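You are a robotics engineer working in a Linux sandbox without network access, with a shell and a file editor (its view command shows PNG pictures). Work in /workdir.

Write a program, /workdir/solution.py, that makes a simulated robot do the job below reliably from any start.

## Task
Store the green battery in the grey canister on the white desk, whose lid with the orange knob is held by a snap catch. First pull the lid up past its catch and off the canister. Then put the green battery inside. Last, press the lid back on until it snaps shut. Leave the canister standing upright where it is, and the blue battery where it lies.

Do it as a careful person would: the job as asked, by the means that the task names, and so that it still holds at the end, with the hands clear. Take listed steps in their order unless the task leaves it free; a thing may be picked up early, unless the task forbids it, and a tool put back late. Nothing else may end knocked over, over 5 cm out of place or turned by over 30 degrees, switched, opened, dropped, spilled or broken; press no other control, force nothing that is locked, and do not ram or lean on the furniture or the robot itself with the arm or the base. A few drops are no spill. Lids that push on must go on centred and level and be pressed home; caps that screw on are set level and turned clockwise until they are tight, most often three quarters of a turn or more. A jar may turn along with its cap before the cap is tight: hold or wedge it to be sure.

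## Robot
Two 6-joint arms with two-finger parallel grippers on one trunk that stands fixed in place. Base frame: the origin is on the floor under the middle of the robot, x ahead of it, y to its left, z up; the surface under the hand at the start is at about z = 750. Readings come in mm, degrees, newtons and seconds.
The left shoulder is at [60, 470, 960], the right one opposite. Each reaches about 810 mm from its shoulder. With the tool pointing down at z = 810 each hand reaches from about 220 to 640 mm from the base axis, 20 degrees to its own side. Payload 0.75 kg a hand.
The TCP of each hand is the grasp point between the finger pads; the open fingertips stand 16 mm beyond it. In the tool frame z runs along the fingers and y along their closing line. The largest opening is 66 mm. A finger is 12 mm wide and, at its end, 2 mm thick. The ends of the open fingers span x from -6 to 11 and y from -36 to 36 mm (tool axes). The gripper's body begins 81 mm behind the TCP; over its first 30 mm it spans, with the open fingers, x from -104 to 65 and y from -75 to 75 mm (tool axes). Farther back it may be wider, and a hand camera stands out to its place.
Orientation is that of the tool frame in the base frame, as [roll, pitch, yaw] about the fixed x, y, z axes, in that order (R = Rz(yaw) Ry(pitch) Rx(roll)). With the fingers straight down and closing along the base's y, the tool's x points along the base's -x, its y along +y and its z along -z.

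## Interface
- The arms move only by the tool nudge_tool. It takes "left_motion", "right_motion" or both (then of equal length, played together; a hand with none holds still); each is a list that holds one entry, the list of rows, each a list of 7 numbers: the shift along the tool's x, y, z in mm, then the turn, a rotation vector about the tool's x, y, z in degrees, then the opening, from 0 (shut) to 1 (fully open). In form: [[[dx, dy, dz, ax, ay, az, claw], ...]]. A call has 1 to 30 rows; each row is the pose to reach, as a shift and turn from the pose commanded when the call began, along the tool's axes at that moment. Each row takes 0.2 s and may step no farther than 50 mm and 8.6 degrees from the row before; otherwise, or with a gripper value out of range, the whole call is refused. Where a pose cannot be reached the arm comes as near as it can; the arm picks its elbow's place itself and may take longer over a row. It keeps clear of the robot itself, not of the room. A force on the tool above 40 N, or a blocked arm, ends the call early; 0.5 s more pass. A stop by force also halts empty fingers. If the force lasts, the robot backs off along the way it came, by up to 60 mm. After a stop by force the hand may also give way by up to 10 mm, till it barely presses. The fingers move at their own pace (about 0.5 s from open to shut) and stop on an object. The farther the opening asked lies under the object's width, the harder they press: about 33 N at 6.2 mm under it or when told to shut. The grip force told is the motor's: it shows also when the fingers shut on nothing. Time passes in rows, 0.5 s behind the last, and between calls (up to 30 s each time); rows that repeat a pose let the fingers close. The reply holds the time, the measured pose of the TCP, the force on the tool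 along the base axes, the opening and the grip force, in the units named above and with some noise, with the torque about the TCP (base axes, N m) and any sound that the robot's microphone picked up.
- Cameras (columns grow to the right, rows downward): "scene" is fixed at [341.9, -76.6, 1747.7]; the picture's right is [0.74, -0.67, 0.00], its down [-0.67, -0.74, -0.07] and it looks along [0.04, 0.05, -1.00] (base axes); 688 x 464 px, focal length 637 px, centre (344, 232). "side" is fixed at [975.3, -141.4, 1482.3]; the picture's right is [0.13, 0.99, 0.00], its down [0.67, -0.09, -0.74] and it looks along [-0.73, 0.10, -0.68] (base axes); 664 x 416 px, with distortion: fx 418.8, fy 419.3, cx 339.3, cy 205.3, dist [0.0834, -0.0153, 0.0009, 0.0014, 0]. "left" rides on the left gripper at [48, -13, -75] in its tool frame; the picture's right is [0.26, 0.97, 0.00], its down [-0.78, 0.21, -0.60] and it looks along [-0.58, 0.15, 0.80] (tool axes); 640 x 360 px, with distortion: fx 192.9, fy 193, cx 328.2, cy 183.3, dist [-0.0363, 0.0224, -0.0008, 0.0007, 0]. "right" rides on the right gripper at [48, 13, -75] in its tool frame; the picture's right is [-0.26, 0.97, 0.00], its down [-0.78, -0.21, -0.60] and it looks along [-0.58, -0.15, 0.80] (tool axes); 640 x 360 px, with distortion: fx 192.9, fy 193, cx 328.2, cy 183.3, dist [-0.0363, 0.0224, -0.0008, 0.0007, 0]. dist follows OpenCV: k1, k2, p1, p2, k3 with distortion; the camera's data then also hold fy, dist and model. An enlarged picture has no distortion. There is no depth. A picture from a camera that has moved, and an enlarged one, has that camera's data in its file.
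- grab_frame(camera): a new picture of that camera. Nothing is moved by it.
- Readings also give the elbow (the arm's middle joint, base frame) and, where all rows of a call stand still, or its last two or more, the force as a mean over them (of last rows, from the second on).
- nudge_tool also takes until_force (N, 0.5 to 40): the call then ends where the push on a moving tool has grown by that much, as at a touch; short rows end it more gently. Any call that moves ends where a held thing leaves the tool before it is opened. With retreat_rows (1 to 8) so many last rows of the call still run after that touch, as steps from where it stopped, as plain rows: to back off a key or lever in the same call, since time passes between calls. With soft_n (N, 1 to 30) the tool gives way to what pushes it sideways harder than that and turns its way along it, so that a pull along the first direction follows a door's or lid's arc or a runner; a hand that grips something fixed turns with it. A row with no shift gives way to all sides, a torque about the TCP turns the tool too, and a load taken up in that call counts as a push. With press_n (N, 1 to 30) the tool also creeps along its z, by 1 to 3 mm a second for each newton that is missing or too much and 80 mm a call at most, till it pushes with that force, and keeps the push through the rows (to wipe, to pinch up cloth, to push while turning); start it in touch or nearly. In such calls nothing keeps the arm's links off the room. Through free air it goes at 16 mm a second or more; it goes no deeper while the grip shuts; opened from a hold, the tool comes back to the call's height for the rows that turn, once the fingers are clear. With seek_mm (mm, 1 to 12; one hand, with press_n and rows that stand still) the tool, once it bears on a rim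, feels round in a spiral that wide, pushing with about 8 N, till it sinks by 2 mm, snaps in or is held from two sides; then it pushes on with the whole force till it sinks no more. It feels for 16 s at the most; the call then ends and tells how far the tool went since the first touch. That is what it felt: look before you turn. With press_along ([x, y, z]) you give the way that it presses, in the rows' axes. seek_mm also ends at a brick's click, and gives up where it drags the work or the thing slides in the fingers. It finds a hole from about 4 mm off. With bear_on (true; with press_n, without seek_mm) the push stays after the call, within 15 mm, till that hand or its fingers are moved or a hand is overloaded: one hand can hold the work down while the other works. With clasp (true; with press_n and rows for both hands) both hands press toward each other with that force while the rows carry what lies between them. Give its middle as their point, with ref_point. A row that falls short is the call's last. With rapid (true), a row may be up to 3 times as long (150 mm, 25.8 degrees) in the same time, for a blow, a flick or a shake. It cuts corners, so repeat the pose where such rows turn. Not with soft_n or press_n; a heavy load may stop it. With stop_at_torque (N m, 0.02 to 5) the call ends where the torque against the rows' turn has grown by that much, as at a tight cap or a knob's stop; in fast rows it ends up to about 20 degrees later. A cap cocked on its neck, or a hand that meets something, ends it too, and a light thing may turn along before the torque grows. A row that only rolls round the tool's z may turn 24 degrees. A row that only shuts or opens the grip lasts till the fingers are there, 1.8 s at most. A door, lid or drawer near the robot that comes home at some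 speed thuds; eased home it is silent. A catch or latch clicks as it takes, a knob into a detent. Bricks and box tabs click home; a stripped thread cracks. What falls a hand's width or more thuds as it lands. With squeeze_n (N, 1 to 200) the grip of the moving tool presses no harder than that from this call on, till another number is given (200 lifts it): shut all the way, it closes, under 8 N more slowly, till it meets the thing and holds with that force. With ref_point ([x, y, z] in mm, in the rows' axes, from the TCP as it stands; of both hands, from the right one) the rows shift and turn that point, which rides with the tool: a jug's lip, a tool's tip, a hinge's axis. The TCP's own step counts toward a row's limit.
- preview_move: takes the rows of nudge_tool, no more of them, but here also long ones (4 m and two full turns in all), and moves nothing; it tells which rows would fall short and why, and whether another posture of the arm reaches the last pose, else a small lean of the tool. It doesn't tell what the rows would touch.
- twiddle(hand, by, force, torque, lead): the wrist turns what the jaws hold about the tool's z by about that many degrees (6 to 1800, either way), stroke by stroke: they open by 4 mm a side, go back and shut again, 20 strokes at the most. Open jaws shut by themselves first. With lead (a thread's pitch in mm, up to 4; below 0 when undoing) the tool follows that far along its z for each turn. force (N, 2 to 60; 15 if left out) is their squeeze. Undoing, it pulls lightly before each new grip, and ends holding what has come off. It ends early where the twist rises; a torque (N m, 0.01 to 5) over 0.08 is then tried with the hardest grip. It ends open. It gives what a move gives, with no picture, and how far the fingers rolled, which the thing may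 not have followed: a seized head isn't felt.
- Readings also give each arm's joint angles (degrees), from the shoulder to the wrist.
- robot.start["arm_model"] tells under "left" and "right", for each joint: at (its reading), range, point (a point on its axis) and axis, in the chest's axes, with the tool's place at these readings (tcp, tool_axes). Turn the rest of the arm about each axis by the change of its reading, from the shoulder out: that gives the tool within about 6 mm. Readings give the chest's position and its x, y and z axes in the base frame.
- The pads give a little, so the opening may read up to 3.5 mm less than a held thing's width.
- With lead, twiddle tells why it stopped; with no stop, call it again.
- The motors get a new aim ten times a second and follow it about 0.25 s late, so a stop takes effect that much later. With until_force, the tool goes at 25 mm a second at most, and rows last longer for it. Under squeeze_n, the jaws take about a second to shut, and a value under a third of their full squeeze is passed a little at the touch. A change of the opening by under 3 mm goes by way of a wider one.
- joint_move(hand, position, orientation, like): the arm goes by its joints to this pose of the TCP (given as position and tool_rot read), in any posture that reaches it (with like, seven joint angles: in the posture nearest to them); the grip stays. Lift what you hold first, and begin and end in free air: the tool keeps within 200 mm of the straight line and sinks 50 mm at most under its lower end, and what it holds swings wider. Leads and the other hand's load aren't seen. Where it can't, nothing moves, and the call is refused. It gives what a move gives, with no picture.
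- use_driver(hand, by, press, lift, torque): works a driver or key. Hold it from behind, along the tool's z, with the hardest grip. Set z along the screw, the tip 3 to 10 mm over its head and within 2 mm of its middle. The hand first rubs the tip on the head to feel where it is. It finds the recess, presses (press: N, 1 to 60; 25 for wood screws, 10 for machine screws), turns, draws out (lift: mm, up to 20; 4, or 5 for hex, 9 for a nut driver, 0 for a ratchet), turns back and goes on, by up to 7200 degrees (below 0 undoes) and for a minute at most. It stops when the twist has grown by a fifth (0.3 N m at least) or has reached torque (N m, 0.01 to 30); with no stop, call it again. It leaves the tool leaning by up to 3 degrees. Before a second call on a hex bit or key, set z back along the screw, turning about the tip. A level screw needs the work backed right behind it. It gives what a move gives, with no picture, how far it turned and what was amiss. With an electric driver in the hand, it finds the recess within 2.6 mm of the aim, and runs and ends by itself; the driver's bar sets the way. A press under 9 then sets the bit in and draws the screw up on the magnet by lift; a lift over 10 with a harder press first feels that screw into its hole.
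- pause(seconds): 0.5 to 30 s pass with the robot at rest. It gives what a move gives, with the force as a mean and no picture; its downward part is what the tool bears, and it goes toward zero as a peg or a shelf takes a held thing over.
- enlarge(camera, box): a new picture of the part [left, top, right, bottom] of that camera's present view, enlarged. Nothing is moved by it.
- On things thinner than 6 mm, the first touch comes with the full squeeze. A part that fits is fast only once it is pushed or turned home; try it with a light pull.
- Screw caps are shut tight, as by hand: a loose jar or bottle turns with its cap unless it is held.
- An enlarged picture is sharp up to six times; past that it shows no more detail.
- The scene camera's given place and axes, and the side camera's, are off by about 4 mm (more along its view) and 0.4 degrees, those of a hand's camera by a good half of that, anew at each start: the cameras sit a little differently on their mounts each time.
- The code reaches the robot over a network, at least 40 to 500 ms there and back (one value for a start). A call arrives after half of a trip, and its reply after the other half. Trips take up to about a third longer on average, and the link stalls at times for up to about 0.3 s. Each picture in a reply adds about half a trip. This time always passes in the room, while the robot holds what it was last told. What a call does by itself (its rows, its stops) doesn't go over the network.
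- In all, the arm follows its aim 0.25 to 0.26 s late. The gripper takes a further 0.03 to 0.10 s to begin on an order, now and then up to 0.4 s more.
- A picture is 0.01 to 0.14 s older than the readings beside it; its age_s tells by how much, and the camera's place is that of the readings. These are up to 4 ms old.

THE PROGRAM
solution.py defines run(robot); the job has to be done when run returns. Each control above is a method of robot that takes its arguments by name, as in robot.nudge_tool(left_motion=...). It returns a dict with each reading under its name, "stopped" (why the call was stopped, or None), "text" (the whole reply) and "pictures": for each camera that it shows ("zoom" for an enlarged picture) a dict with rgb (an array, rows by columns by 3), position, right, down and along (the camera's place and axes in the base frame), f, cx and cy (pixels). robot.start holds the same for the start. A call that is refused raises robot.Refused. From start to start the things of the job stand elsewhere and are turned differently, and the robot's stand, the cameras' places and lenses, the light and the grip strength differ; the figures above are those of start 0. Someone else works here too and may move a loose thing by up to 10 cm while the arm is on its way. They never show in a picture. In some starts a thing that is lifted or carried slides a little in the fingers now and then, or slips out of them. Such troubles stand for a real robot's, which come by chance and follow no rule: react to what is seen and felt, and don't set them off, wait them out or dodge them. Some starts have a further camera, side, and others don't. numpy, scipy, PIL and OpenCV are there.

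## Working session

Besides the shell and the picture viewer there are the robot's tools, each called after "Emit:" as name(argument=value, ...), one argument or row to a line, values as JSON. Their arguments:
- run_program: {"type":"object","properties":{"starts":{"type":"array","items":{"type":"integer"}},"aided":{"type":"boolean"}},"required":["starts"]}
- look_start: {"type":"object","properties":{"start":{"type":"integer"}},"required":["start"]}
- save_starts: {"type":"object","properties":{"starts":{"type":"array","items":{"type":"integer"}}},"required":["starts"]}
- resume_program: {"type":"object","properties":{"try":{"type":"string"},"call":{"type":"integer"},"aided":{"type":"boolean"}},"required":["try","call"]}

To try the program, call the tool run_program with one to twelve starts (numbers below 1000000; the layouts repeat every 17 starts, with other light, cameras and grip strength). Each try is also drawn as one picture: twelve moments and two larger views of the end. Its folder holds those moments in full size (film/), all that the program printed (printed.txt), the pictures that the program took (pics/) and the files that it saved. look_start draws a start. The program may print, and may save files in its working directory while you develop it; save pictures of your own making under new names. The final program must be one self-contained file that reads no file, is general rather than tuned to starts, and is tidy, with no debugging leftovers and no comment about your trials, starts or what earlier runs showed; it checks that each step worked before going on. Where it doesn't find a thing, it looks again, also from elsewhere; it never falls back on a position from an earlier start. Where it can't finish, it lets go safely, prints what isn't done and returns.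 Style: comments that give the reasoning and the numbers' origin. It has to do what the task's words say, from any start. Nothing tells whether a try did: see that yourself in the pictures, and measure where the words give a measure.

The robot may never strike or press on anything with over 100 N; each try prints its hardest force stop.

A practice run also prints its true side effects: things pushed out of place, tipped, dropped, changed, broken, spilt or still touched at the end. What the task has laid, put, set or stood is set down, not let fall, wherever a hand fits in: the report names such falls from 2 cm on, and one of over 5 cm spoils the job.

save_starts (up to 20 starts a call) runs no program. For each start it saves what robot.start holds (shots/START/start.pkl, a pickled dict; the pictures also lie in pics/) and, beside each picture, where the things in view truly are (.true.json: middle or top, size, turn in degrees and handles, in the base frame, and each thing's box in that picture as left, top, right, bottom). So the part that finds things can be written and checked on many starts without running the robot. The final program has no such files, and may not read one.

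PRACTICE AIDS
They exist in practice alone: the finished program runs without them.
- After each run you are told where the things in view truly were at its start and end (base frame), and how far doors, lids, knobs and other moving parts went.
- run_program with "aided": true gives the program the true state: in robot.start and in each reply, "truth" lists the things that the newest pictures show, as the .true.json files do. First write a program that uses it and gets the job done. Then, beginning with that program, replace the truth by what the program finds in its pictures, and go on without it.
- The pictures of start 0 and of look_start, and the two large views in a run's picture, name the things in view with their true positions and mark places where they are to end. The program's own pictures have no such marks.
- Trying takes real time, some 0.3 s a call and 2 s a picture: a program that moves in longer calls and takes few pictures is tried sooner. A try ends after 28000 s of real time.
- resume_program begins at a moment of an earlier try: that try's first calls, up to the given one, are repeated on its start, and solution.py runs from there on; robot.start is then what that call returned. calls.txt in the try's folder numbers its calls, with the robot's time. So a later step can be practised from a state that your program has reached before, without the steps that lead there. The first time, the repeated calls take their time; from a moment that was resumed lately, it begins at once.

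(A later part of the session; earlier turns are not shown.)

View /workdir/view/a.png

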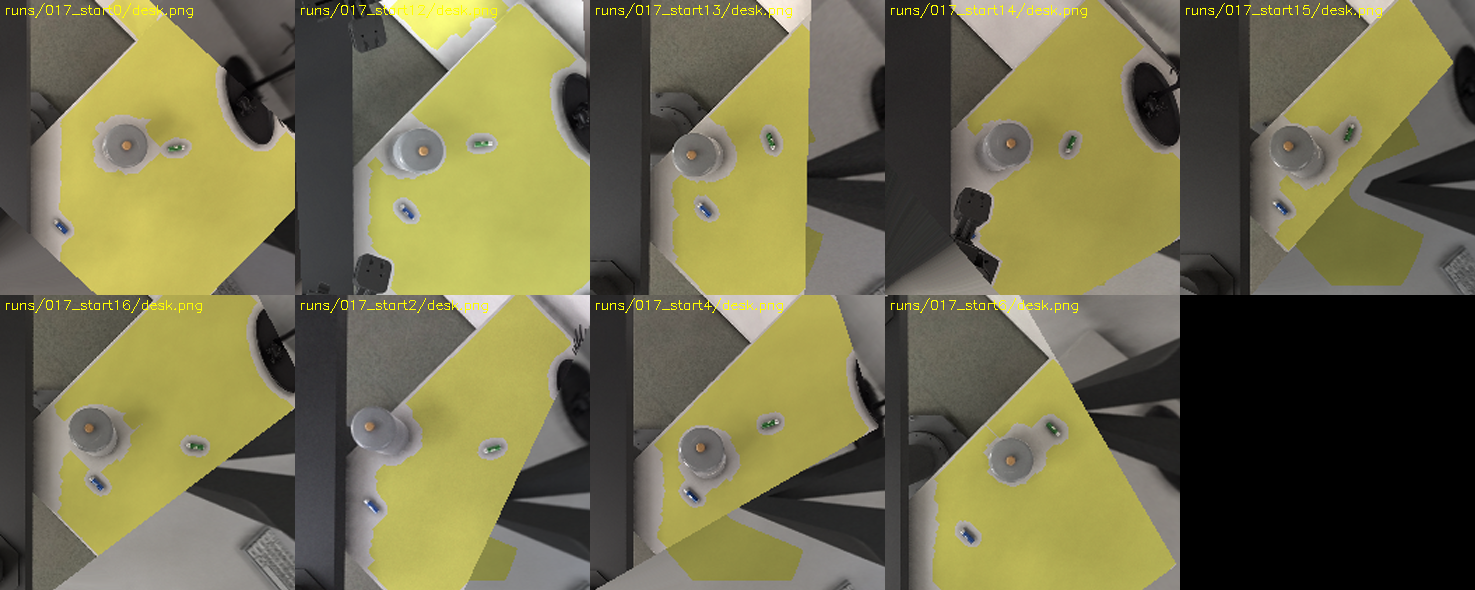

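```bash
cd /workdir && wc -l src/*.py dev/*.py dev/build.sh && cat dev/build.sh && cat src/0_head.py src/2_arm.py
```

```text
   124 src/0_head.py
   330 src/1_vision.py
   272 src/2_arm.py
   234 src/3_plan.py
   396 src/4_job.py
    13 dev/e1.py
    22 dev/e2.py
    22 dev/e3.py
    37 dev/e4.py
    31 dev/e5.py
     4 dev/ed.py
     8 dev/grips.py
    13 dev/hist.py
    70 dev/lib0.py
    17 dev/mont.py
    17 dev/plot.py
    22 dev/refit.py
     6 dev/t1.py
    22 dev/t10.py
    52 dev/t2.py
    27 dev/t3.py
    43 dev/t4.py
    24 dev/t5.py
    25 dev/t6.py
    15 dev/t7.py
    27 dev/t8.py
     8 dev/t9.py
    55 dev/vis0.py
    79 dev/wrap.py
    57 dev/x1.py
    43 dev/x_hook.py
    20 dev/x_mount.py
     6 dev/x_park.py
     9 dev/x_slip.py
     2 dev/build.sh
  2152 total
#!/bin/bash
cd /workdir; if [ "$1" = final ]; then cat src/[0-9]*.py > solution.py; else cat src/[0-9]*.py "$@" dev/wrap.py > solution.py; fi; python3 -m py_compile solution.py && python3 -m pyflakes solution.py 2>/dev/null; wc -l solution.py
"""Store the green battery in the grey canister and snap its lid back on.

The scene camera says roughly where things are.  The arms' readings are off by
millimetres and degrees, so every grip and every placing is aimed with the
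hand's own camera, by fitting the outline of a known shape to its picture.
Lengths are in mm, angles in degrees, forces in N.
"""
import itertools

import cv2
import numpy as np
from scipy import ndimage
from scipy.signal import fftconvolve
from scipy.spatial.transform import Rotation

# Sizes of the things, measured in enlarged pictures.
DESK_Z = 750.0
CAN_RADIUS, CAN_HEIGHT = 53.0, 135.0
RIM_RADIUS = 52.0                 # the sharp edge that the mouth shows
RIM_Z = DESK_Z + CAN_HEIGHT
LID_RADIUS, LID_HEIGHT = 56.0, 44.0
SKIRT = 11.3                      # a shut lid's lower edge lies this far under the rim
KNOB_Z = 36.5                     # widest part of the knob, over the lid's lower edge
LID_PROFILE = [(54.6, 0.3), (54.5, 14.8), (54.0, 16.5), (52.5, 18.1), (50.1, 19.5), (42.1, 21.4)]
KNOB_PROFILE = [(9.1, 33.4), (10.2, 34.8), (10.7, 36.4), (10.5, 38.3), (9.9, 40.2), (9.1, 41.6), (7.7, 42.5)]
CELL_RADIUS, CELL_LENGTH = 7.0, 49.2   # an AA battery ("cell" in the code), without its button
CELL_Z = DESK_Z + CELL_RADIUS
SLEEVE = (-23.4, 14.6)            # its coloured part, from its middle; the rest is a silver cap

# The gripper in the tool frame, from its data sheet and its outline in pictures.
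OPEN = 66.0
TIP_Z = 16.0
TIP_X = (-1.3, 8.1)               # the straight end of a finger

UP = np.array([0.0, 0.0, 1.0])
FINGERS_DOWN = np.diag([-1.0, 1.0, -1.0])


class Trouble(Exception):
    """A step did not work; the job looks again and retries."""


# ---------------------------------------------------------------- geometry

def turn(vector):
    return Rotation.from_rotvec(np.asarray(vector, float), degrees=True).as_matrix()


def turn_vector(matrix):
    return Rotation.from_matrix(matrix).as_rotvec(degrees=True)


def about_y(angle):
    c, s = np.cos(np.radians(angle)), np.sin(np.radians(angle))
    return np.array([[c, 0, s], [0, 1, 0], [-s, 0, c]])


def about_z(angle):
    c, s = np.cos(np.radians(angle)), np.sin(np.radians(angle))
    return np.array([[c, -s, 0], [s, c, 0], [0, 0, 1]])


def length(vector):
    return np.linalg.norm(vector, axis=-1)


def unit(vector):
    return vector / np.maximum(length(vector), 1e-9)[..., None]


def heading(vector):
    return float(np.degrees(np.arctan2(vector[1], vector[0])))


def wrap(angle):
    return (angle + 180.0) % 360.0 - 180.0


def angle_between(a, b):
    return float(np.degrees(np.arctan2(length(np.cross(a, b)), np.dot(a, b))))


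def swing(a, b):
    """The smallest rotation that takes direction a to direction b."""
    return turn(unit(np.cross(a, b)) * angle_between(a, b))


def at_height(point, z):
    return np.array([point[0], point[1], z])


def leaning(yaw, lean, roll=0.0):
    """Tool axes with the fingers leaning from straight down toward `yaw`, hand camera trailing."""
    return about_z(yaw) @ turn([roll, 0, 0]) @ about_y(-lean) @ FINGERS_DOWN


class Pose:
    """A place p and axes R (columns)."""

    def __init__(self, p, R=np.eye(3)):
        self.p, self.R = np.array(p, float), np.array(R, float)

    def __matmul__(self, other):
        return Pose(self.apply(other.p), self.R @ other.R)

    def apply(self, points):
        return np.asarray(points, float) @ self.R.T + self.p

    def inverse(self):
        return Pose(-self.R.T @ self.p, self.R.T)

    def shifted(self, vector):
        return Pose(self.p + vector, self.R)

    @property
    def axis(self):
        return self.R[:, 2]


def pose_with(point, place, R):
    """The tool pose of axes R that has the tool's `point` at `place`."""
    return Pose(place - R @ point, R)


# ---------------------------------------------------------------- the arms

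class Arm:
    """One arm: its kinematics, its commanded pose and its camera.

    Joints are (base, shoulder, elbow, forearm roll, wrist pitch, wrist roll),
    signed as the right arm reads them.  Poses handed in and out are the tool's
    true ones as far as known: `skew` turns the axes as read into the true axes.
    """

    LIMITS = np.array([[-170, 170], [-95, 66], [4, 172], [-165, 165], [-100, 121], [-165, 165]])
    # A joint stays stuck until its command leads it by about this much, and
    # shoulder and elbow hang lower by about so many degrees a metre of lever;
    # both from comparing commands with readings in free air.
    FRICTION = np.array([0.08, 0.95, 0.25, 0.12, 0.2, 0.12])
    SAG = np.array([2.6, 1.4])
    CARGO = {"lid": [(point, 13) for point in lathe([(45, 11)], 12)],     # balls that cover a held thing
             "battery": [(UP * z, 10) for z in (-17, 0, 17)]}

    def __init__(self, robot, side, sounds):
        self.robot, self.side, self.sounds = robot, side, sounds
        model = robot.start["arm_model"][side]
        joints = np.array(model["point"])
        self.shoulder = joints[1] + np.round(robot.start["chest position"])
        self.upper, self.fore = length(joints[3] - joints[1]), length(joints[5] - joints[3])
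        self.hand = length(model["tcp"] - joints[5])
        upper = joints[3] - joints[1]
        outward = unit((joints[5] - joints[1]) * [1, 1, 0])
        self.kink = heading([upper[2], upper @ outward]) - model["at"][1]   # the upper arm is cranked
        mirror = -1 if side == "left" else 1
        self.signs = np.array([mirror, 1, 1, mirror, 1, mirror])
        self.rest = self.signs * [70.0, -25, 108, 0, 97, 0]     # folded over the robot, out of the cameras' way

        self.skew = np.eye(3)
        self.read(robot.start)
        self.claw = self.opening / OPEN
        self.camera = Camera(robot, side)
        self.mount = self.reading.inverse() @ camera_pose(self.camera.first)
        self.mount_error, self.mount_share = np.zeros(3), 0.5
        self.cargo, self.held = None, None    # what the fingers hold, and its pose in the tool frame
        self.command = self.reading           # rows count from the commanded pose, which no reading tells
        self.aim = self.joints
        self.lead, self.trim = np.zeros(6), np.zeros(6)
        self.resting = self.balls(self.rest)

    # Kinematics

    def links(self, q):
        """Elbow, wrist and tool pose, as they would be read at joints q."""
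        base = about_z(q[0])
        elbow = self.shoulder + base @ about_y(q[1] + self.kink)[:, 2] * self.upper
        forearm = base @ about_y(q[1] + q[2])
        wrist = elbow + forearm[:, 2] * self.fore
        R = forearm @ about_z(q[3]) @ about_y(q[4]) @ about_z(q[5])
        return elbow, wrist, Pose(wrist + R[:, 2] * self.hand, R)

    def postures(self, read):
        """Both sets of joints, elbow up, at which the tool reads as this pose."""
        wrist = read.p - read.axis * self.hand - self.shoulder
        cosine = (wrist @ wrist - self.upper ** 2 - self.fore ** 2) / (2 * self.upper * self.fore)
        bend = np.arccos(np.clip(cosine, -1, 1))
        rise = heading([self.upper + self.fore * np.cos(bend), self.fore * np.sin(bend)])
        arm = [heading(wrist), angle_between(UP, wrist) - rise - self.kink, np.degrees(bend) + self.kink]
        rest = (about_z(arm[0]) @ about_y(arm[1] + arm[2])).T @ read.R
        roll, pitch, twist = heading(rest[:, 2]), angle_between(UP, rest[:, 2]), heading([-rest[2, 0], rest[2, 1]])
        return [np.r_[arm, roll, pitch, twist], np.r_[arm, wrap(roll + 180), -pitch, wrap(twist + 180)]]

    def solve(self, pose, near=(0, 0, 0, 0, 80, 0)):
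        """Joints for a true pose, with the wrist as nearly as may be as in `near`.

        The readings are truest with the wrist bent down, hence the default.
        """
        return min(self.postures(Pose(pose.p, pose.R @ self.skew.T)),
                   key=lambda q: length((q - near)[3:] * [1, 1, 0.3]))

    def slack(self, pose):
        """How much farther the arm could stretch at this pose."""
        return self.upper + self.fore - length(pose.p - pose.R @ self.skew[2] * self.hand - self.shoulder)

    def least_lean(self, place, slack):
        """How far the fingers must lean outward to get to `place` with that much reach to spare."""
        leans = (lean for lean in range(0, 42, 2) if self.slack(Pose(place, self.outward(place, lean))) > slack)
        return next(leans, 42)

    def outward(self, place, lean=0.0):
        return leaning(heading(place - self.shoulder), lean)

    def allows(self, q):
        return bool(np.all((q >= self.LIMITS[:, 0]) & (q <= self.LIMITS[:, 1])))

    def balls(self, q):
        """Balls (x, y, z, radius) that cover forearm, gripper and load at joints q."""
        elbow, wrist, read = self.links(q)
        half = self.claw * OPEN / 2 if self.claw else self.opening / 2
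        tool = [(3, side * (half + 1 + 0.27 * back), TIP_Z - back, 4 + 0.37 * back)
                for side in (-1, 1) for back in (6, 20, 38, 60)]
        tool += [(3, y, -86, 23) for y in (-60, -30, 0, 30, 60)]          # finger rail
        tool += [(51, self.mount.p[1], -79, 14), (-78, 0, -125, 36)]      # the two camera housings
        tool += [(0, 0, z, 38) for z in (-125, -165, -200)]               # motor and wrist
        if self.cargo:
            tool += [(*self.held.apply(point), radius) for point, radius in self.CARGO[self.cargo]]
        tool = np.array(tool, float)
        tool[:, :3] = Pose(read.p, read.R @ self.skew).apply(tool[:, :3])
        return np.vstack([tool, np.c_[np.linspace(elbow, wrist, 8), np.full(8, 36)]])

    # Readings

    def read(self, reply):
        axes = Rotation.from_euler("xyz", reply[self.side + "_tool_rot"], degrees=True).as_matrix()
        self.reading = Pose(reply[self.side + "_position"], axes)
        # The pose is told more finely than the joint angles, which only pick the posture.
        told = np.delete(reply[self.side + "_joint angles"], 2) * self.signs
        self.joints = min(self.postures(self.reading), key=lambda q: length(wrap(q - told)))
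        self.opening = reply[self.side + "_grip_width"]
        self.force = np.array(reply[self.side + "_wrist_force"])
        if reply.get("heard"):
            self.sounds.append(str(reply["heard"]))

    @property
    def pose(self):
        return Pose(self.reading.p, self.reading.R @ self.skew)

    # Moving

    def drive(self, q):
        """The pose to command so that the joints come to rest at q."""
        # The lead swings over to the new side within a quarter of its own width.
        self.lead = np.clip(self.lead + 4 * (q - self.aim), -self.FRICTION, self.FRICTION)
        self.aim = q
        elbow, wrist, tool = self.links(q)
        weight = (wrist + tool.p) / 2
        outward = about_z(q[0])[:, 0]
        sag = self.SAG * [(weight - self.shoulder) @ outward, (weight - elbow) @ outward] / 1000
        return self.links(q + self.lead + self.trim - np.r_[0, sag, 0, 0, 0])[2]

    def resync(self):
        """Command the present pose outright, so that the commanded pose is known and nothing is pressed."""
        self.aim, self.lead, self.trim = self.joints, np.zeros(6), np.zeros(6)
        self.command = self.drive(self.joints)
        try:
            self.read(self.robot.joint_move(
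                hand=self.side, position=self.command.p.tolist(),
                orientation=Rotation.from_matrix(self.command.R).as_euler("xyz", degrees=True).tolist(),
                like=np.insert(self.joints * self.signs, 2, 0).tolist()))
        except self.robot.Refused:
            pass      # the arm rests near its command anyhow, and `settle` takes up the rest

    def send(self, commands):
        """Play commanded poses, one a row, with rows put in where a step would be too long."""
        poses = []
        for before, after in zip([self.command] + commands, commands):
            shift, spin = after.p - before.p, turn_vector(after.R @ before.R.T)
            count = int(max(length(shift) / 48, length(spin) / 8.3)) + 1
            poses += [Pose(before.p + shift * t, turn(spin * t) @ before.R) for t in np.arange(1, count + 1) / count]
        for first in range(0, len(poses), 30):
            batch = poses[first:first + 30]
            steps = [self.command.inverse() @ pose for pose in batch]
            rows = [[*step.p.tolist(), *turn_vector(step.R).tolist(), float(self.claw)] for step in steps]
            reply = self.robot.nudge_tool(**{self.side + "_motion": [rows]})
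            self.command = batch[-1]
            self.read(reply)
            fault = reply["stopped"] or next((reply[key] for key in reply if "out of reach" in key), None)
            if self.cargo and self.opening < 6:       # both things are at least twice as wide
                fault, self.cargo = f"the {self.cargo} slipped out of the fingers", None
            if fault:
                self.resync()
                raise Trouble(f"the {self.side} arm's move ended early: {fault}")

    def sweep(self, stations):
        """Go through these joint sets in free air, starting and ending gently."""
        stations = np.array([self.aim, *stations])
        # At most about 30 mm or 6 degrees a row, as each joint carries the tool.
        effort = np.r_[0, np.cumsum(np.abs(np.diff(stations, axis=0) / [3, 3, 4, 8, 6, 8]).max(1) + 1e-6)]
        count = int(1.3 * effort[-1]) + 2
        eased = effort[-1] * (1 - np.cos(np.pi * np.arange(1, count + 1) / count)) / 2
        self.trim = np.zeros(6)
        self.send([self.drive(np.array([np.interp(t, effort, joint) for joint in stations.T])) for t in eased])

    def slide(self, goal, step=8.0):
        """Go to `goal` in a straight line, `step` mm a row."""
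        if self.slack(goal) < 1 or not self.allows(self.solve(goal, self.aim)):
            raise Trouble(f"the {self.side} arm does not reach {np.round(goal.p)}")
        start = self.links(self.aim)[2] @ Pose(np.zeros(3), self.skew)
        shift, spin = goal.p - start.p, turn_vector(goal.R @ start.R.T)
        count = int(max(length(shift) / step, length(spin) / 3)) + 1
        self.send([self.drive(self.solve(Pose(start.p + shift * t, turn(spin * t) @ start.R), self.aim))
                   for t in np.arange(1, count + 1) / count])

    def settle(self, goal, point, within, rounds=6):
        """Trim the command until the tool's `point` reads `within` (sideways, up) mm of where `goal` has it."""
        def error(q):
            pose = self.links(q)[2] @ Pose(np.zeros(3), self.skew)
            return np.r_[goal.apply(point) - pose.apply(point), turn_vector(goal.R @ pose.R.T)]

        for left in range(rounds, -1, -1):
            miss = error(self.joints)
            if length(miss[:2]) < within[0] and abs(miss[2]) < within[1] and length(miss[3:5]) < 1.2:
                return True
            if not left or length(miss[:3]) > 25:     # so far off, something is in the way
                return False
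            slope = np.column_stack([(miss - error(self.joints + 0.01 * e)) / 0.01 for e in np.eye(6)])
            change = np.linalg.solve(slope.T @ slope + 0.1 * np.eye(6), slope.T @ miss)
            if abs(change[1]) < 0.5:                  # too little for the sticky shoulder: the others make up for it
                slope[:, 1] = 0
                change = np.linalg.solve(slope.T @ slope + 0.1 * np.eye(6), slope.T @ miss)
            self.trim += 0.8 * change
            self.lead = np.clip(self.lead + change, -self.FRICTION, self.FRICTION)
            self.send([self.drive(self.aim)])

    def grip(self, opening):
        """Set the fingers; the rows that stand still outlast their delay and travel."""
        self.claw = opening / OPEN
        self.send([self.command] * 2)

    def take(self, cargo, pose, widths):
        """Shut the fingers on the thing at `pose` and check by their opening that it is there."""
        self.grip(0)
        if not widths[0] < self.opening < widths[1]:
            raise Trouble(f"the fingers shut to {self.opening} mm, not on the {cargo}")
        self.cargo, self.held = cargo, self.pose.inverse() @ pose

    def release(self, opening):
        self.cargo = None
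        self.grip(opening)

    def set_down(self, goal, opening):
        """Lower the cargo toward `goal` until the desk bears it, let go, and tell where it lies.

        The force reading is mostly friction, so the touch is told by the tool
        staying behind: 3.5 mm are about 5 N on these soft joints.
        """
        self.slide(goal.shifted(UP * 18), 5)
        self.settle(goal.shifted(UP * 18), self.held.p, (4, 1), 2)
        for height in range(8, -25, -4):
            self.slide(goal.shifted(UP * height), 4)
            if self.pose.p[2] - goal.p[2] - height > 3.5:
                self.resync()
                self.release(opening)
                return self.pose @ self.held
        raise Trouble(f"no desk is felt under the {self.cargo}")

    # The hand's camera

    def look(self, points=None):
        """A picture, enlarged round these points, with the camera's true place and the fingers left out."""
        picture = self.camera.shoot(points, self.pose @ self.mount)
        view = View(picture, self.pose @ self.mount.shifted(self.mount_error))
        for side in (-1, 1):
            wedge = [finger_section(side, self.opening, back, margin) for back, margin in ((-1, 1), (42, 1.5), (58, 9))]
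            view.hide(self.pose.apply(np.vstack(wedge[:2])))
            view.hide(self.pose.apply(np.vstack(wedge[1:])))
        return view

    def calibrate(self):
        """Find how the camera sits on its mount from the open fingers, whose place in the tool is known.

        They show best against the white desk, so the clearest view so far counts.
        """
        corners = np.vstack([finger_section(side, OPEN, back, 4) for side in (-1, 1) for back in (-6, 25)])
        picture = self.camera.shoot(corners, self.mount)
        fingers, share = fit_outline(View(picture, self.mount), fingers_outline, Pose(np.zeros(3)), 4.0, 0.001)
        if share > self.mount_share:
            self.mount_error, self.mount_share = -fingers.p, share

    def level(self, seen, axis):
        """A thing whose true axis is known shows the hand's own tilt; correct the hand and the thing."""
        pose = self.pose
        back = swing(seen.axis, axis)
        self.skew = self.reading.R.T @ back @ pose.R
        return Pose(pose.p + back @ (seen.p - pose.p), swing(UP, axis))
```

```bash
cd /workdir && cat src/4_job.py
```

```text
# ---------------------------------------------------------------- the job

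NEAR = 35.0       # cameras and arms differ by less; a thing found farther off has been moved


def need(found, what):
    if found is None:
        raise Trouble(f"the hand camera does not show {what}")
    return found


def lid_hull(lid, margin):
    return lid.apply(lathe([(LID_RADIUS + margin, 0), (LID_RADIUS + margin, 18)], 32))


class Job:
    """The steps of the job.  Each starts with empty hands and a fresh look, so each can be begun again."""

    def __init__(self, robot):
        self.robot = robot
        self.sounds = []
        self.arms = [Arm(robot, side, self.sounds) for side in ("left", "right")]
        self.cameras = [Camera(robot, name) for name in ("scene", "side") if name in robot.start["pictures"]]
        self.room = Room(self.arms)
        self.lid_arm = self.spot = None   # which arm lays the lid aside, and where
        self.grip = None                  # the grip on the battery
        for arm in self.arms:
            arm.resync()

    # Getting about and finding things

    def travel(self, arm, goal):
        if arm.slack(goal) < 1:
            raise Trouble(f"the {arm.side} arm does not reach {np.round(goal.p)}")
        self.park(self.room.other(arm))
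        arm.sweep(self.room.way(arm, arm.solve(goal)))

    def park(self, *arms):
        for arm in arms:
            if np.abs(arm.aim - arm.rest).max() > 3:
                arm.claw = 1.0
                arm.sweep(self.room.way(arm, arm.rest))

    def lookout(self, arm, base=55, pitch=97):
        """Bring the hand's camera to a place 400 mm over the desk."""
        self.park(self.room.other(arm))
        arm.claw = 1.0
        arm.sweep(self.room.way(arm, arm.signs * [base, 0.0, 85, 0, pitch, 0]))
        return arm

    def search(self, what, finder):
        """Try the fixed cameras, then the hands': near and far, inward and ahead."""
        lookouts = (self.lookout(arm, *view) for arm in self.arms for view in ((55, 97), (55, 65), (15, 65), (15, 97)))
        for eye in itertools.chain(self.cameras, lookouts):
            found = finder(eye)
            if found:
                return found
        raise Trouble(f"no camera shows {what}")

    def spot_lid(self, eye):
        """Only its size in an enlarged picture tells whether the lid is on the canister or on the desk."""
        heights = [RIM_Z - SKIRT] if self.room.can is None else [RIM_Z - SKIRT, DESK_Z]
        views = (eye.look(lid_hull(guess, 30)) for guess in find_knobs(eye.look(), heights))
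        return next(filter(None, (find_lid(view, heights, 5.0, 5.0) for view in views)), None)

    def spot_rim(self, eye):
        rim = Pose(self.room.can)
        for span in (130, 20):                        # things get moved by up to 100 mm
            near = at_height(rim.p, RIM_Z)
            view = eye.look(near + lathe([(RIM_RADIUS + span, 0)], 16))
            view.hide(lid_hull(self.room.lid, 6))     # it is as round as the rim
            rim = find_rim(view, near, span, 3.0)
            if not rim:
                break
        return rim

    def spot_cell(self, eye):
        """The green battery if it shows on the desk; notes the blue one too."""
        room, view = self.room, eye.look()
        room.blue = find_cell(view, "blue", room.can) or room.blue
        cell = find_cell(view, "green", room.green.p if room.green else room.can)
        return cell if cell and CAN_RADIUS < length((cell.p - room.can)[:2]) < 600 else None

    def survey(self):
        """Park the arms and find the lid and the canister anew; tell whether the lid lies on it."""
        room = self.room
        self.park(*self.arms)
        lid = self.search("the lid", self.spot_lid).p
        covered = lid[2] > DESK_Z + CAN_HEIGHT / 2
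        room.lid = Pose(at_height(lid, RIM_Z - SKIRT if covered else DESK_Z))     # a far camera misjudges heights
        room.can = at_height(lid if covered else self.search("the canister", self.spot_rim).p, RIM_Z)
        return covered

    def see_lid(self, arm, guess, shift, tilt):
        view = arm.look(lid_hull(guess, 3 * shift))
        lid = best_fit(view, lid_outline, [guess], shift, tilt) or find_lid(view, [guess.p[2]], 5.0, 8.0)
        return need(lid, "the lid")

    def see_rim(self, arm, span, tilt):
        view = arm.look(self.room.can + lathe([(RIM_RADIUS + span, 0)], 16))
        if arm.cargo == "lid":
            view.hide(lid_hull(arm.pose @ arm.held, 2))
        return need(find_rim(view, self.room.can, span, tilt), "the canister's rim")

    def see_cell(self, arm, margin, tilt):
        view = arm.look(ball(self.room.green.p, CELL_LENGTH / 2 + margin))
        cell = need(fit_cell(view, self.room.green, tilt), "the green battery")
        return arm.level(cell, unit(at_height(cell.axis, 0)))

    def measure_rim(self, arm, over):
        """Go to the pose `over(rim)` and measure from there where the rim is and how the hand is tilted."""
        room = self.room
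        for _ in range(3):
            expected = room.can
            self.travel(arm, over(expected))
            room.can = need(self.spot_rim(arm), "the canister's rim").p
            room.can = arm.level(self.see_rim(arm, 12, 4.0), UP).p
            if length(room.can - expected) < NEAR:
                arm.slide(over(room.can))
                room.can = arm.level(self.see_rim(arm, 8, 2.0), UP).p
                return
        raise Trouble("the canister does not stay in one place")

    # The lid

    def take_lid(self, arm, lean):
        def over(height):
            return knob_grip(arm, room.lid.p + UP * height, lean)

        room = self.room
        for _ in range(3):
            expected = room.lid.p
            self.travel(arm, over(50))
            arm.calibrate()
            room.lid = arm.level(need(self.spot_lid(arm), "the lid"), UP)
            if length(room.lid.p - expected) < NEAR:
                break
        else:
            raise Trouble("the lid does not stay in one place")
        arm.claw = 44 / OPEN
        arm.slide(over(20))
        room.lid = arm.level(self.see_lid(arm, room.lid, 3.0, 2.0), UP)
        arm.slide(over(0), 5)
        arm.settle(over(0), KNOB_GRIP, (1.0, 1.2), 4)
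        arm.take("lid", room.lid, (15, 24))
        room.lid = None
        self.check_held_lid(arm)

    def check_held_lid(self, arm):
        """The knob may have slid or turned in the fingers."""
        lid = self.see_lid(arm, arm.pose @ arm.held, 3.0, 4.0)
        arm.held = arm.pose.inverse() @ lid
        return lid

    def check_canister(self, arm):
        """See, with the lid in hand, that the canister stands open where it stood.

        The lid hides the rim; from 50 mm to the side that has more desk under it,
        a third of it shows.  A leaning hand's camera looks farther ahead, so that
        one also keeps back, by a millimetre a degree.
        """
        room = self.room
        ahead, side, _ = about_z(heading(room.can - arm.shoulder)).T
        side = max(side, -side, key=lambda way: sum(room.desk.room_at(room.can + way * far) for far in (90, 130, 170)))
        self.carry_lid(arm, room.can + side * 50 - ahead * min(angle_between(arm.held.axis, -UP), 28))
        if length(self.see_rim(arm, 16, 0.001).p - room.can) > 9:         # the hand's twist accounts for 5 mm
            raise Trouble("the canister has moved")

    def carry_lid(self, arm, goal):
        """Take the lid up to 32 mm over the rim and across to over `goal`, level: if it slips out, it lands flat."""
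        for place in (arm.pose.apply(arm.held.p), goal):
            arm.slide(carrying_lid(arm, at_height(place, self.room.can[2] + 32)), 14)
            self.check_held_lid(arm)

    def lay_lid_aside(self, arm):
        self.carry_lid(arm, self.spot)
        arm.slide(carrying_lid(arm, self.spot + UP * 35), 14)
        self.room.lid = arm.set_down(carrying_lid(arm, self.spot), 44)
        arm.slide(arm.pose.shifted(UP * 45))

    def pull_lid(self, arm):
        self.take_lid(arm, lid_lean(arm, [self.room.can, self.spot]))
        self.room.can = arm.pose.apply(arm.held.p) + UP * SKIRT
        arm.slide(arm.pose.shifted(UP * 30), 3)       # straight up, so that the canister is not tipped
        self.check_canister(arm)
        self.lay_lid_aside(arm)

    def take_lid_off(self):
        room = self.room
        if self.survey():
            room.green = self.search("the green battery", self.spot_cell)
            self.park(*self.arms)
            room.desk = Desk(self.cameras[0].look(), self.lookout(room.nearer_arm()).look(), [room.can, room.green.p])
            self.lid_arm, self.spot = room.lid_spot()
            self.pull_lid(self.lid_arm)

    def seat_lid(self, arm):
        """Hook the lid's near edge over the rim, then level it and lower it.

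        It has less than a millimetre of play on the rim, which is finer than the
        arm can place it.  Its hooked edge centres it from 3 mm off.
        """
        rim = self.room.can
        ahead = unit(at_height(rim - arm.shoulder, 0))

        def at(beyond, dip, tilt):
            """Its middle that far beyond the rim's, its near edge that far under the rim."""
            sine, cosine = np.sin(np.radians(tilt)), np.cos(np.radians(tilt))
            return carrying_lid(arm, rim + ahead * beyond + UP * (RIM_RADIUS * sine - dip), UP * cosine - ahead * sine)

        arm.slide(at(-24, -10, 10), 5)
        self.check_held_lid(arm)
        arm.slide(at(-11, 5.5, 10), 3)                # a third of its edge now hangs round the rim
        arm.settle(at(-11, 5.5, 10), arm.held.p, (2.0, 1.2), 3)
        for station in ((2, 5.5, 10), (2.5, 8, 6), (3, 8, 2), (1.5, 10, 0), (0.5, 14, 0), (0.5, 17, 0)):
            if not self.latched:
                arm.slide(at(*station), 1.5)
        lid = self.check_held_lid(arm)
        # With one side of its edge on the rim it would tilt by 6 degrees or more and stay 4 mm up.
        if not self.latched and (rim[2] - lid.p[2] < SKIRT - 4 or angle_between(lid.axis, UP) > 4):
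            raise Trouble("the lid does not go on")
        self.room.can = at_height(lid.p, rim[2])

    def press_lid(self, arm):
        """Press the seated lid home; tell whether the catch has taken.

        The lightest pull on the knob undoes the catch, so the fingers let go
        first and press with their tips on either side of it.  The joints give
        by about a millimetre a newton: the last step presses with some 20 N.
        """
        seated = carrying_lid(arm, self.room.can - UP * SKIRT)
        arm.release(32)
        for depth in range(6, 27, 4):
            arm.slide(seated.shifted(-UP * depth), 3)
            if depth >= 10 and self.latched:
                break
        arm.slide(seated.shifted(UP * 40), 5)
        return self.latched

    @property
    def latched(self):
        """The catch snaps as it takes and pops as it gives."""
        sounds = " ".join(self.sounds)
        return sounds.rfind("snap") > sounds.rfind("pop")

    def put_lid_on(self):
        room = self.room
        if self.survey():                             # after a slip or a miss: begin again from the desk
            if self.latched:
                return
            self.pull_lid(self.lid_arm)
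        self.spot = at_height(room.lid.p, DESK_Z)
        lean, _, arm = min((lid_lean(arm, [self.spot, room.can]), arm.side, arm) for arm in self.arms)
        self.lid_arm = arm
        # The hand's errors change with its posture, so the rim is measured from the one that will place the lid.
        self.measure_rim(arm, lambda rim: knob_grip(arm, rim + UP * 10, lean))
        skew = arm.skew
        self.take_lid(arm, lean)
        arm.slide(arm.pose.shifted(UP * 40), 5)
        arm.skew = skew
        self.check_canister(arm)
        self.seat_lid(arm)
        if not self.press_lid(arm):
            raise Trouble("the catch does not snap")
        room.lid = self.see_lid(arm, Pose(room.can - UP * SKIRT), 4.0, 2.0)

    # The battery

    def take_cell(self):
        room, self.grip = self.room, None
        for _ in range(5):
            expected, planned = room.green.p, self.choose_grip()
            arm = planned.arm
            self.travel(arm, planned.at(expected + UP * 40))
            arm.calibrate()
            room.green = need(find_cell(arm.look(), "green", expected), "the green battery")
            room.green = self.see_cell(arm, 20, 6.0)
            grip = self.choose_grip()
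            if grip.arm is arm and length(room.green.p - expected) < NEAR and length(turn_vector(grip.R @ planned.R.T)) < 25:
                break
        else:
            raise Trouble("the green battery does not stay in one place")
        arm.claw = 28 / OPEN
        arm.slide(grip.at(room.green.p + UP * 18), 6)
        arm.settle(grip.at(room.green.p + UP * 18), grip.middle, (2, 3), 2)
        room.green = self.see_cell(arm, 8, 2.0)
        arm.slide(grip.at(room.green.p), 5)
        arm.settle(grip.at(room.green.p), grip.middle, (1.5, 0.8), 3)
        arm.take("battery", room.green, (10.5, 17))
        arm.slide(grip.at(room.green.p + UP * 40), 6)
        return arm

    def choose_grip(self):
        self.grip = cheapest([self.room.cell_grip(self.room.green, self.grip)], "the green battery lies out of reach")
        return self.grip

    def lay_cell_down(self, arm, goal):
        self.travel(arm, goal.shifted(UP * 40))
        self.room.green = arm.set_down(goal, 28)
        arm.slide(goal.shifted(UP * 40))

    def over_canister(self, arm):
        """Get over the mouth, high enough for a battery that hangs straight down."""
        self.measure_rim(arm, lambda rim: plunge(arm, rim, -75))

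    def cell_inside(self, arm):
        view = arm.look(self.room.can + lathe([(RIM_RADIUS + 10, 0)], 16))
        patches = find_patches(view, "green", FLOOR_Z, (12, 56), (4, 24))
        return any(length((place - self.room.can)[:2]) < RIM_RADIUS for place, _ in patches)

    def lower_cell_in(self, arm):
        room = self.room
        widest = np.array([0.0, 0.0, -50.0])          # of the fingers, which leave the mouth 5 mm all round
        self.over_canister(arm)
        arm.slide(plunge(arm, room.can, -10))
        room.can = self.see_rim(arm, 10, 0.001).p
        arm.slide(plunge(arm, room.can, 20), 6)
        arm.settle(plunge(arm, room.can, 20), widest, (1.0, 2), 3)
        arm.slide(plunge(arm, room.can, DEEPEST), 5)
        arm.settle(plunge(arm, room.can, DEEPEST), widest, (1.5, 1.5), 2)
        if arm.pose.p[2] > plunge(arm, room.can, DEEPEST).p[2] + 6:
            raise Trouble("the fingers do not get down into the canister")
        arm.release(18)                               # any wider and they would touch the wall
        self.withdraw(arm)

    def store_cell(self):
        room = self.room
        for relays in range(3):
            if self.survey():
                raise Trouble("the lid lies on the canister again")
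            loose = next(filter(None, map(self.spot_cell, self.cameras)), None)
            if not loose:                             # it may have slipped out over the canister
                arm = room.nearer_arm()
                self.over_canister(arm)
                if self.cell_inside(arm):
                    return
            room.green = loose or self.search("the green battery", self.spot_cell)
            arm = self.take_cell()
            better = room.cell_spot(self.grip) if relays < 2 and room.fall(self.grip) > LONGEST_FALL else None
            if not better:
                break
            self.lay_cell_down(arm, better)
        self.lower_cell_in(arm)
        if not self.cell_inside(arm):
            raise Trouble("the green battery does not show in the canister")

    # After trouble

    def withdraw(self, arm):
        """Draw the hand straight up out of the canister, or off what it is over."""
        can = self.room.can
        if can is not None and length((arm.pose.p - can)[:2]) < CAN_RADIUS and arm.pose.p[2] < can[2] + TIP_Z:
            middle = at_height(arm.pose.p - arm.pose.axis * (can[2] - arm.pose.p[2]), can[2])
            arm.slide(plunge(arm, middle, 10), 6)
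            arm.slide(plunge(arm, middle, -70), 12)
        elif arm.pose.p[2] < RIM_Z + 90:
            raised = [arm.pose.shifted(UP * height) for height in (45, 30, 15, 0)]
            arm.slide(next((pose for pose in raised if arm.slack(pose) > 2), arm.pose), 5)

    def free_hands(self):
        """Set down what is held, and get the fingers clear of everything."""
        for arm in self.arms:
            if not arm.cargo and not arm.claw and arm.opening > 3:    # shut on something, but amiss
                arm.grip(min(arm.opening + 10, OPEN))
            self.withdraw(arm)
            if arm.cargo == "lid":
                self.lay_lid_aside(arm)
            elif arm.cargo:
                self.lay_cell_down(arm, self.grip.at(self.room.green.p))


def run(robot):
    job = Job(robot)
    steps = [(job.take_lid_off, "the lid is not off the canister"),
             (job.store_cell, "the green battery is not in the canister"),
             (job.put_lid_on, "the lid is not snapped back on"),
             (lambda: job.park(*job.arms), "the hands are not parked")]

    def attempt(step, times, troubled=False):
        for _ in range(times):
            try:
                if troubled:
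                    job.free_hands()
                step()
                return True
            except (Trouble, robot.Refused) as trouble:
                print(f"Trouble: {trouble}.")
                troubled = True
        return False

    for done, (step, _) in enumerate(steps):
        if not attempt(step, 8):
            attempt(steps[-1][0], 3, troubled=True)
            print("Not done: " + "; ".join(words for _, words in steps[done:max(done + 1, 3)]) + ".")
            return
    print("Done: the green battery is in the canister and the lid has snapped shut.")
```

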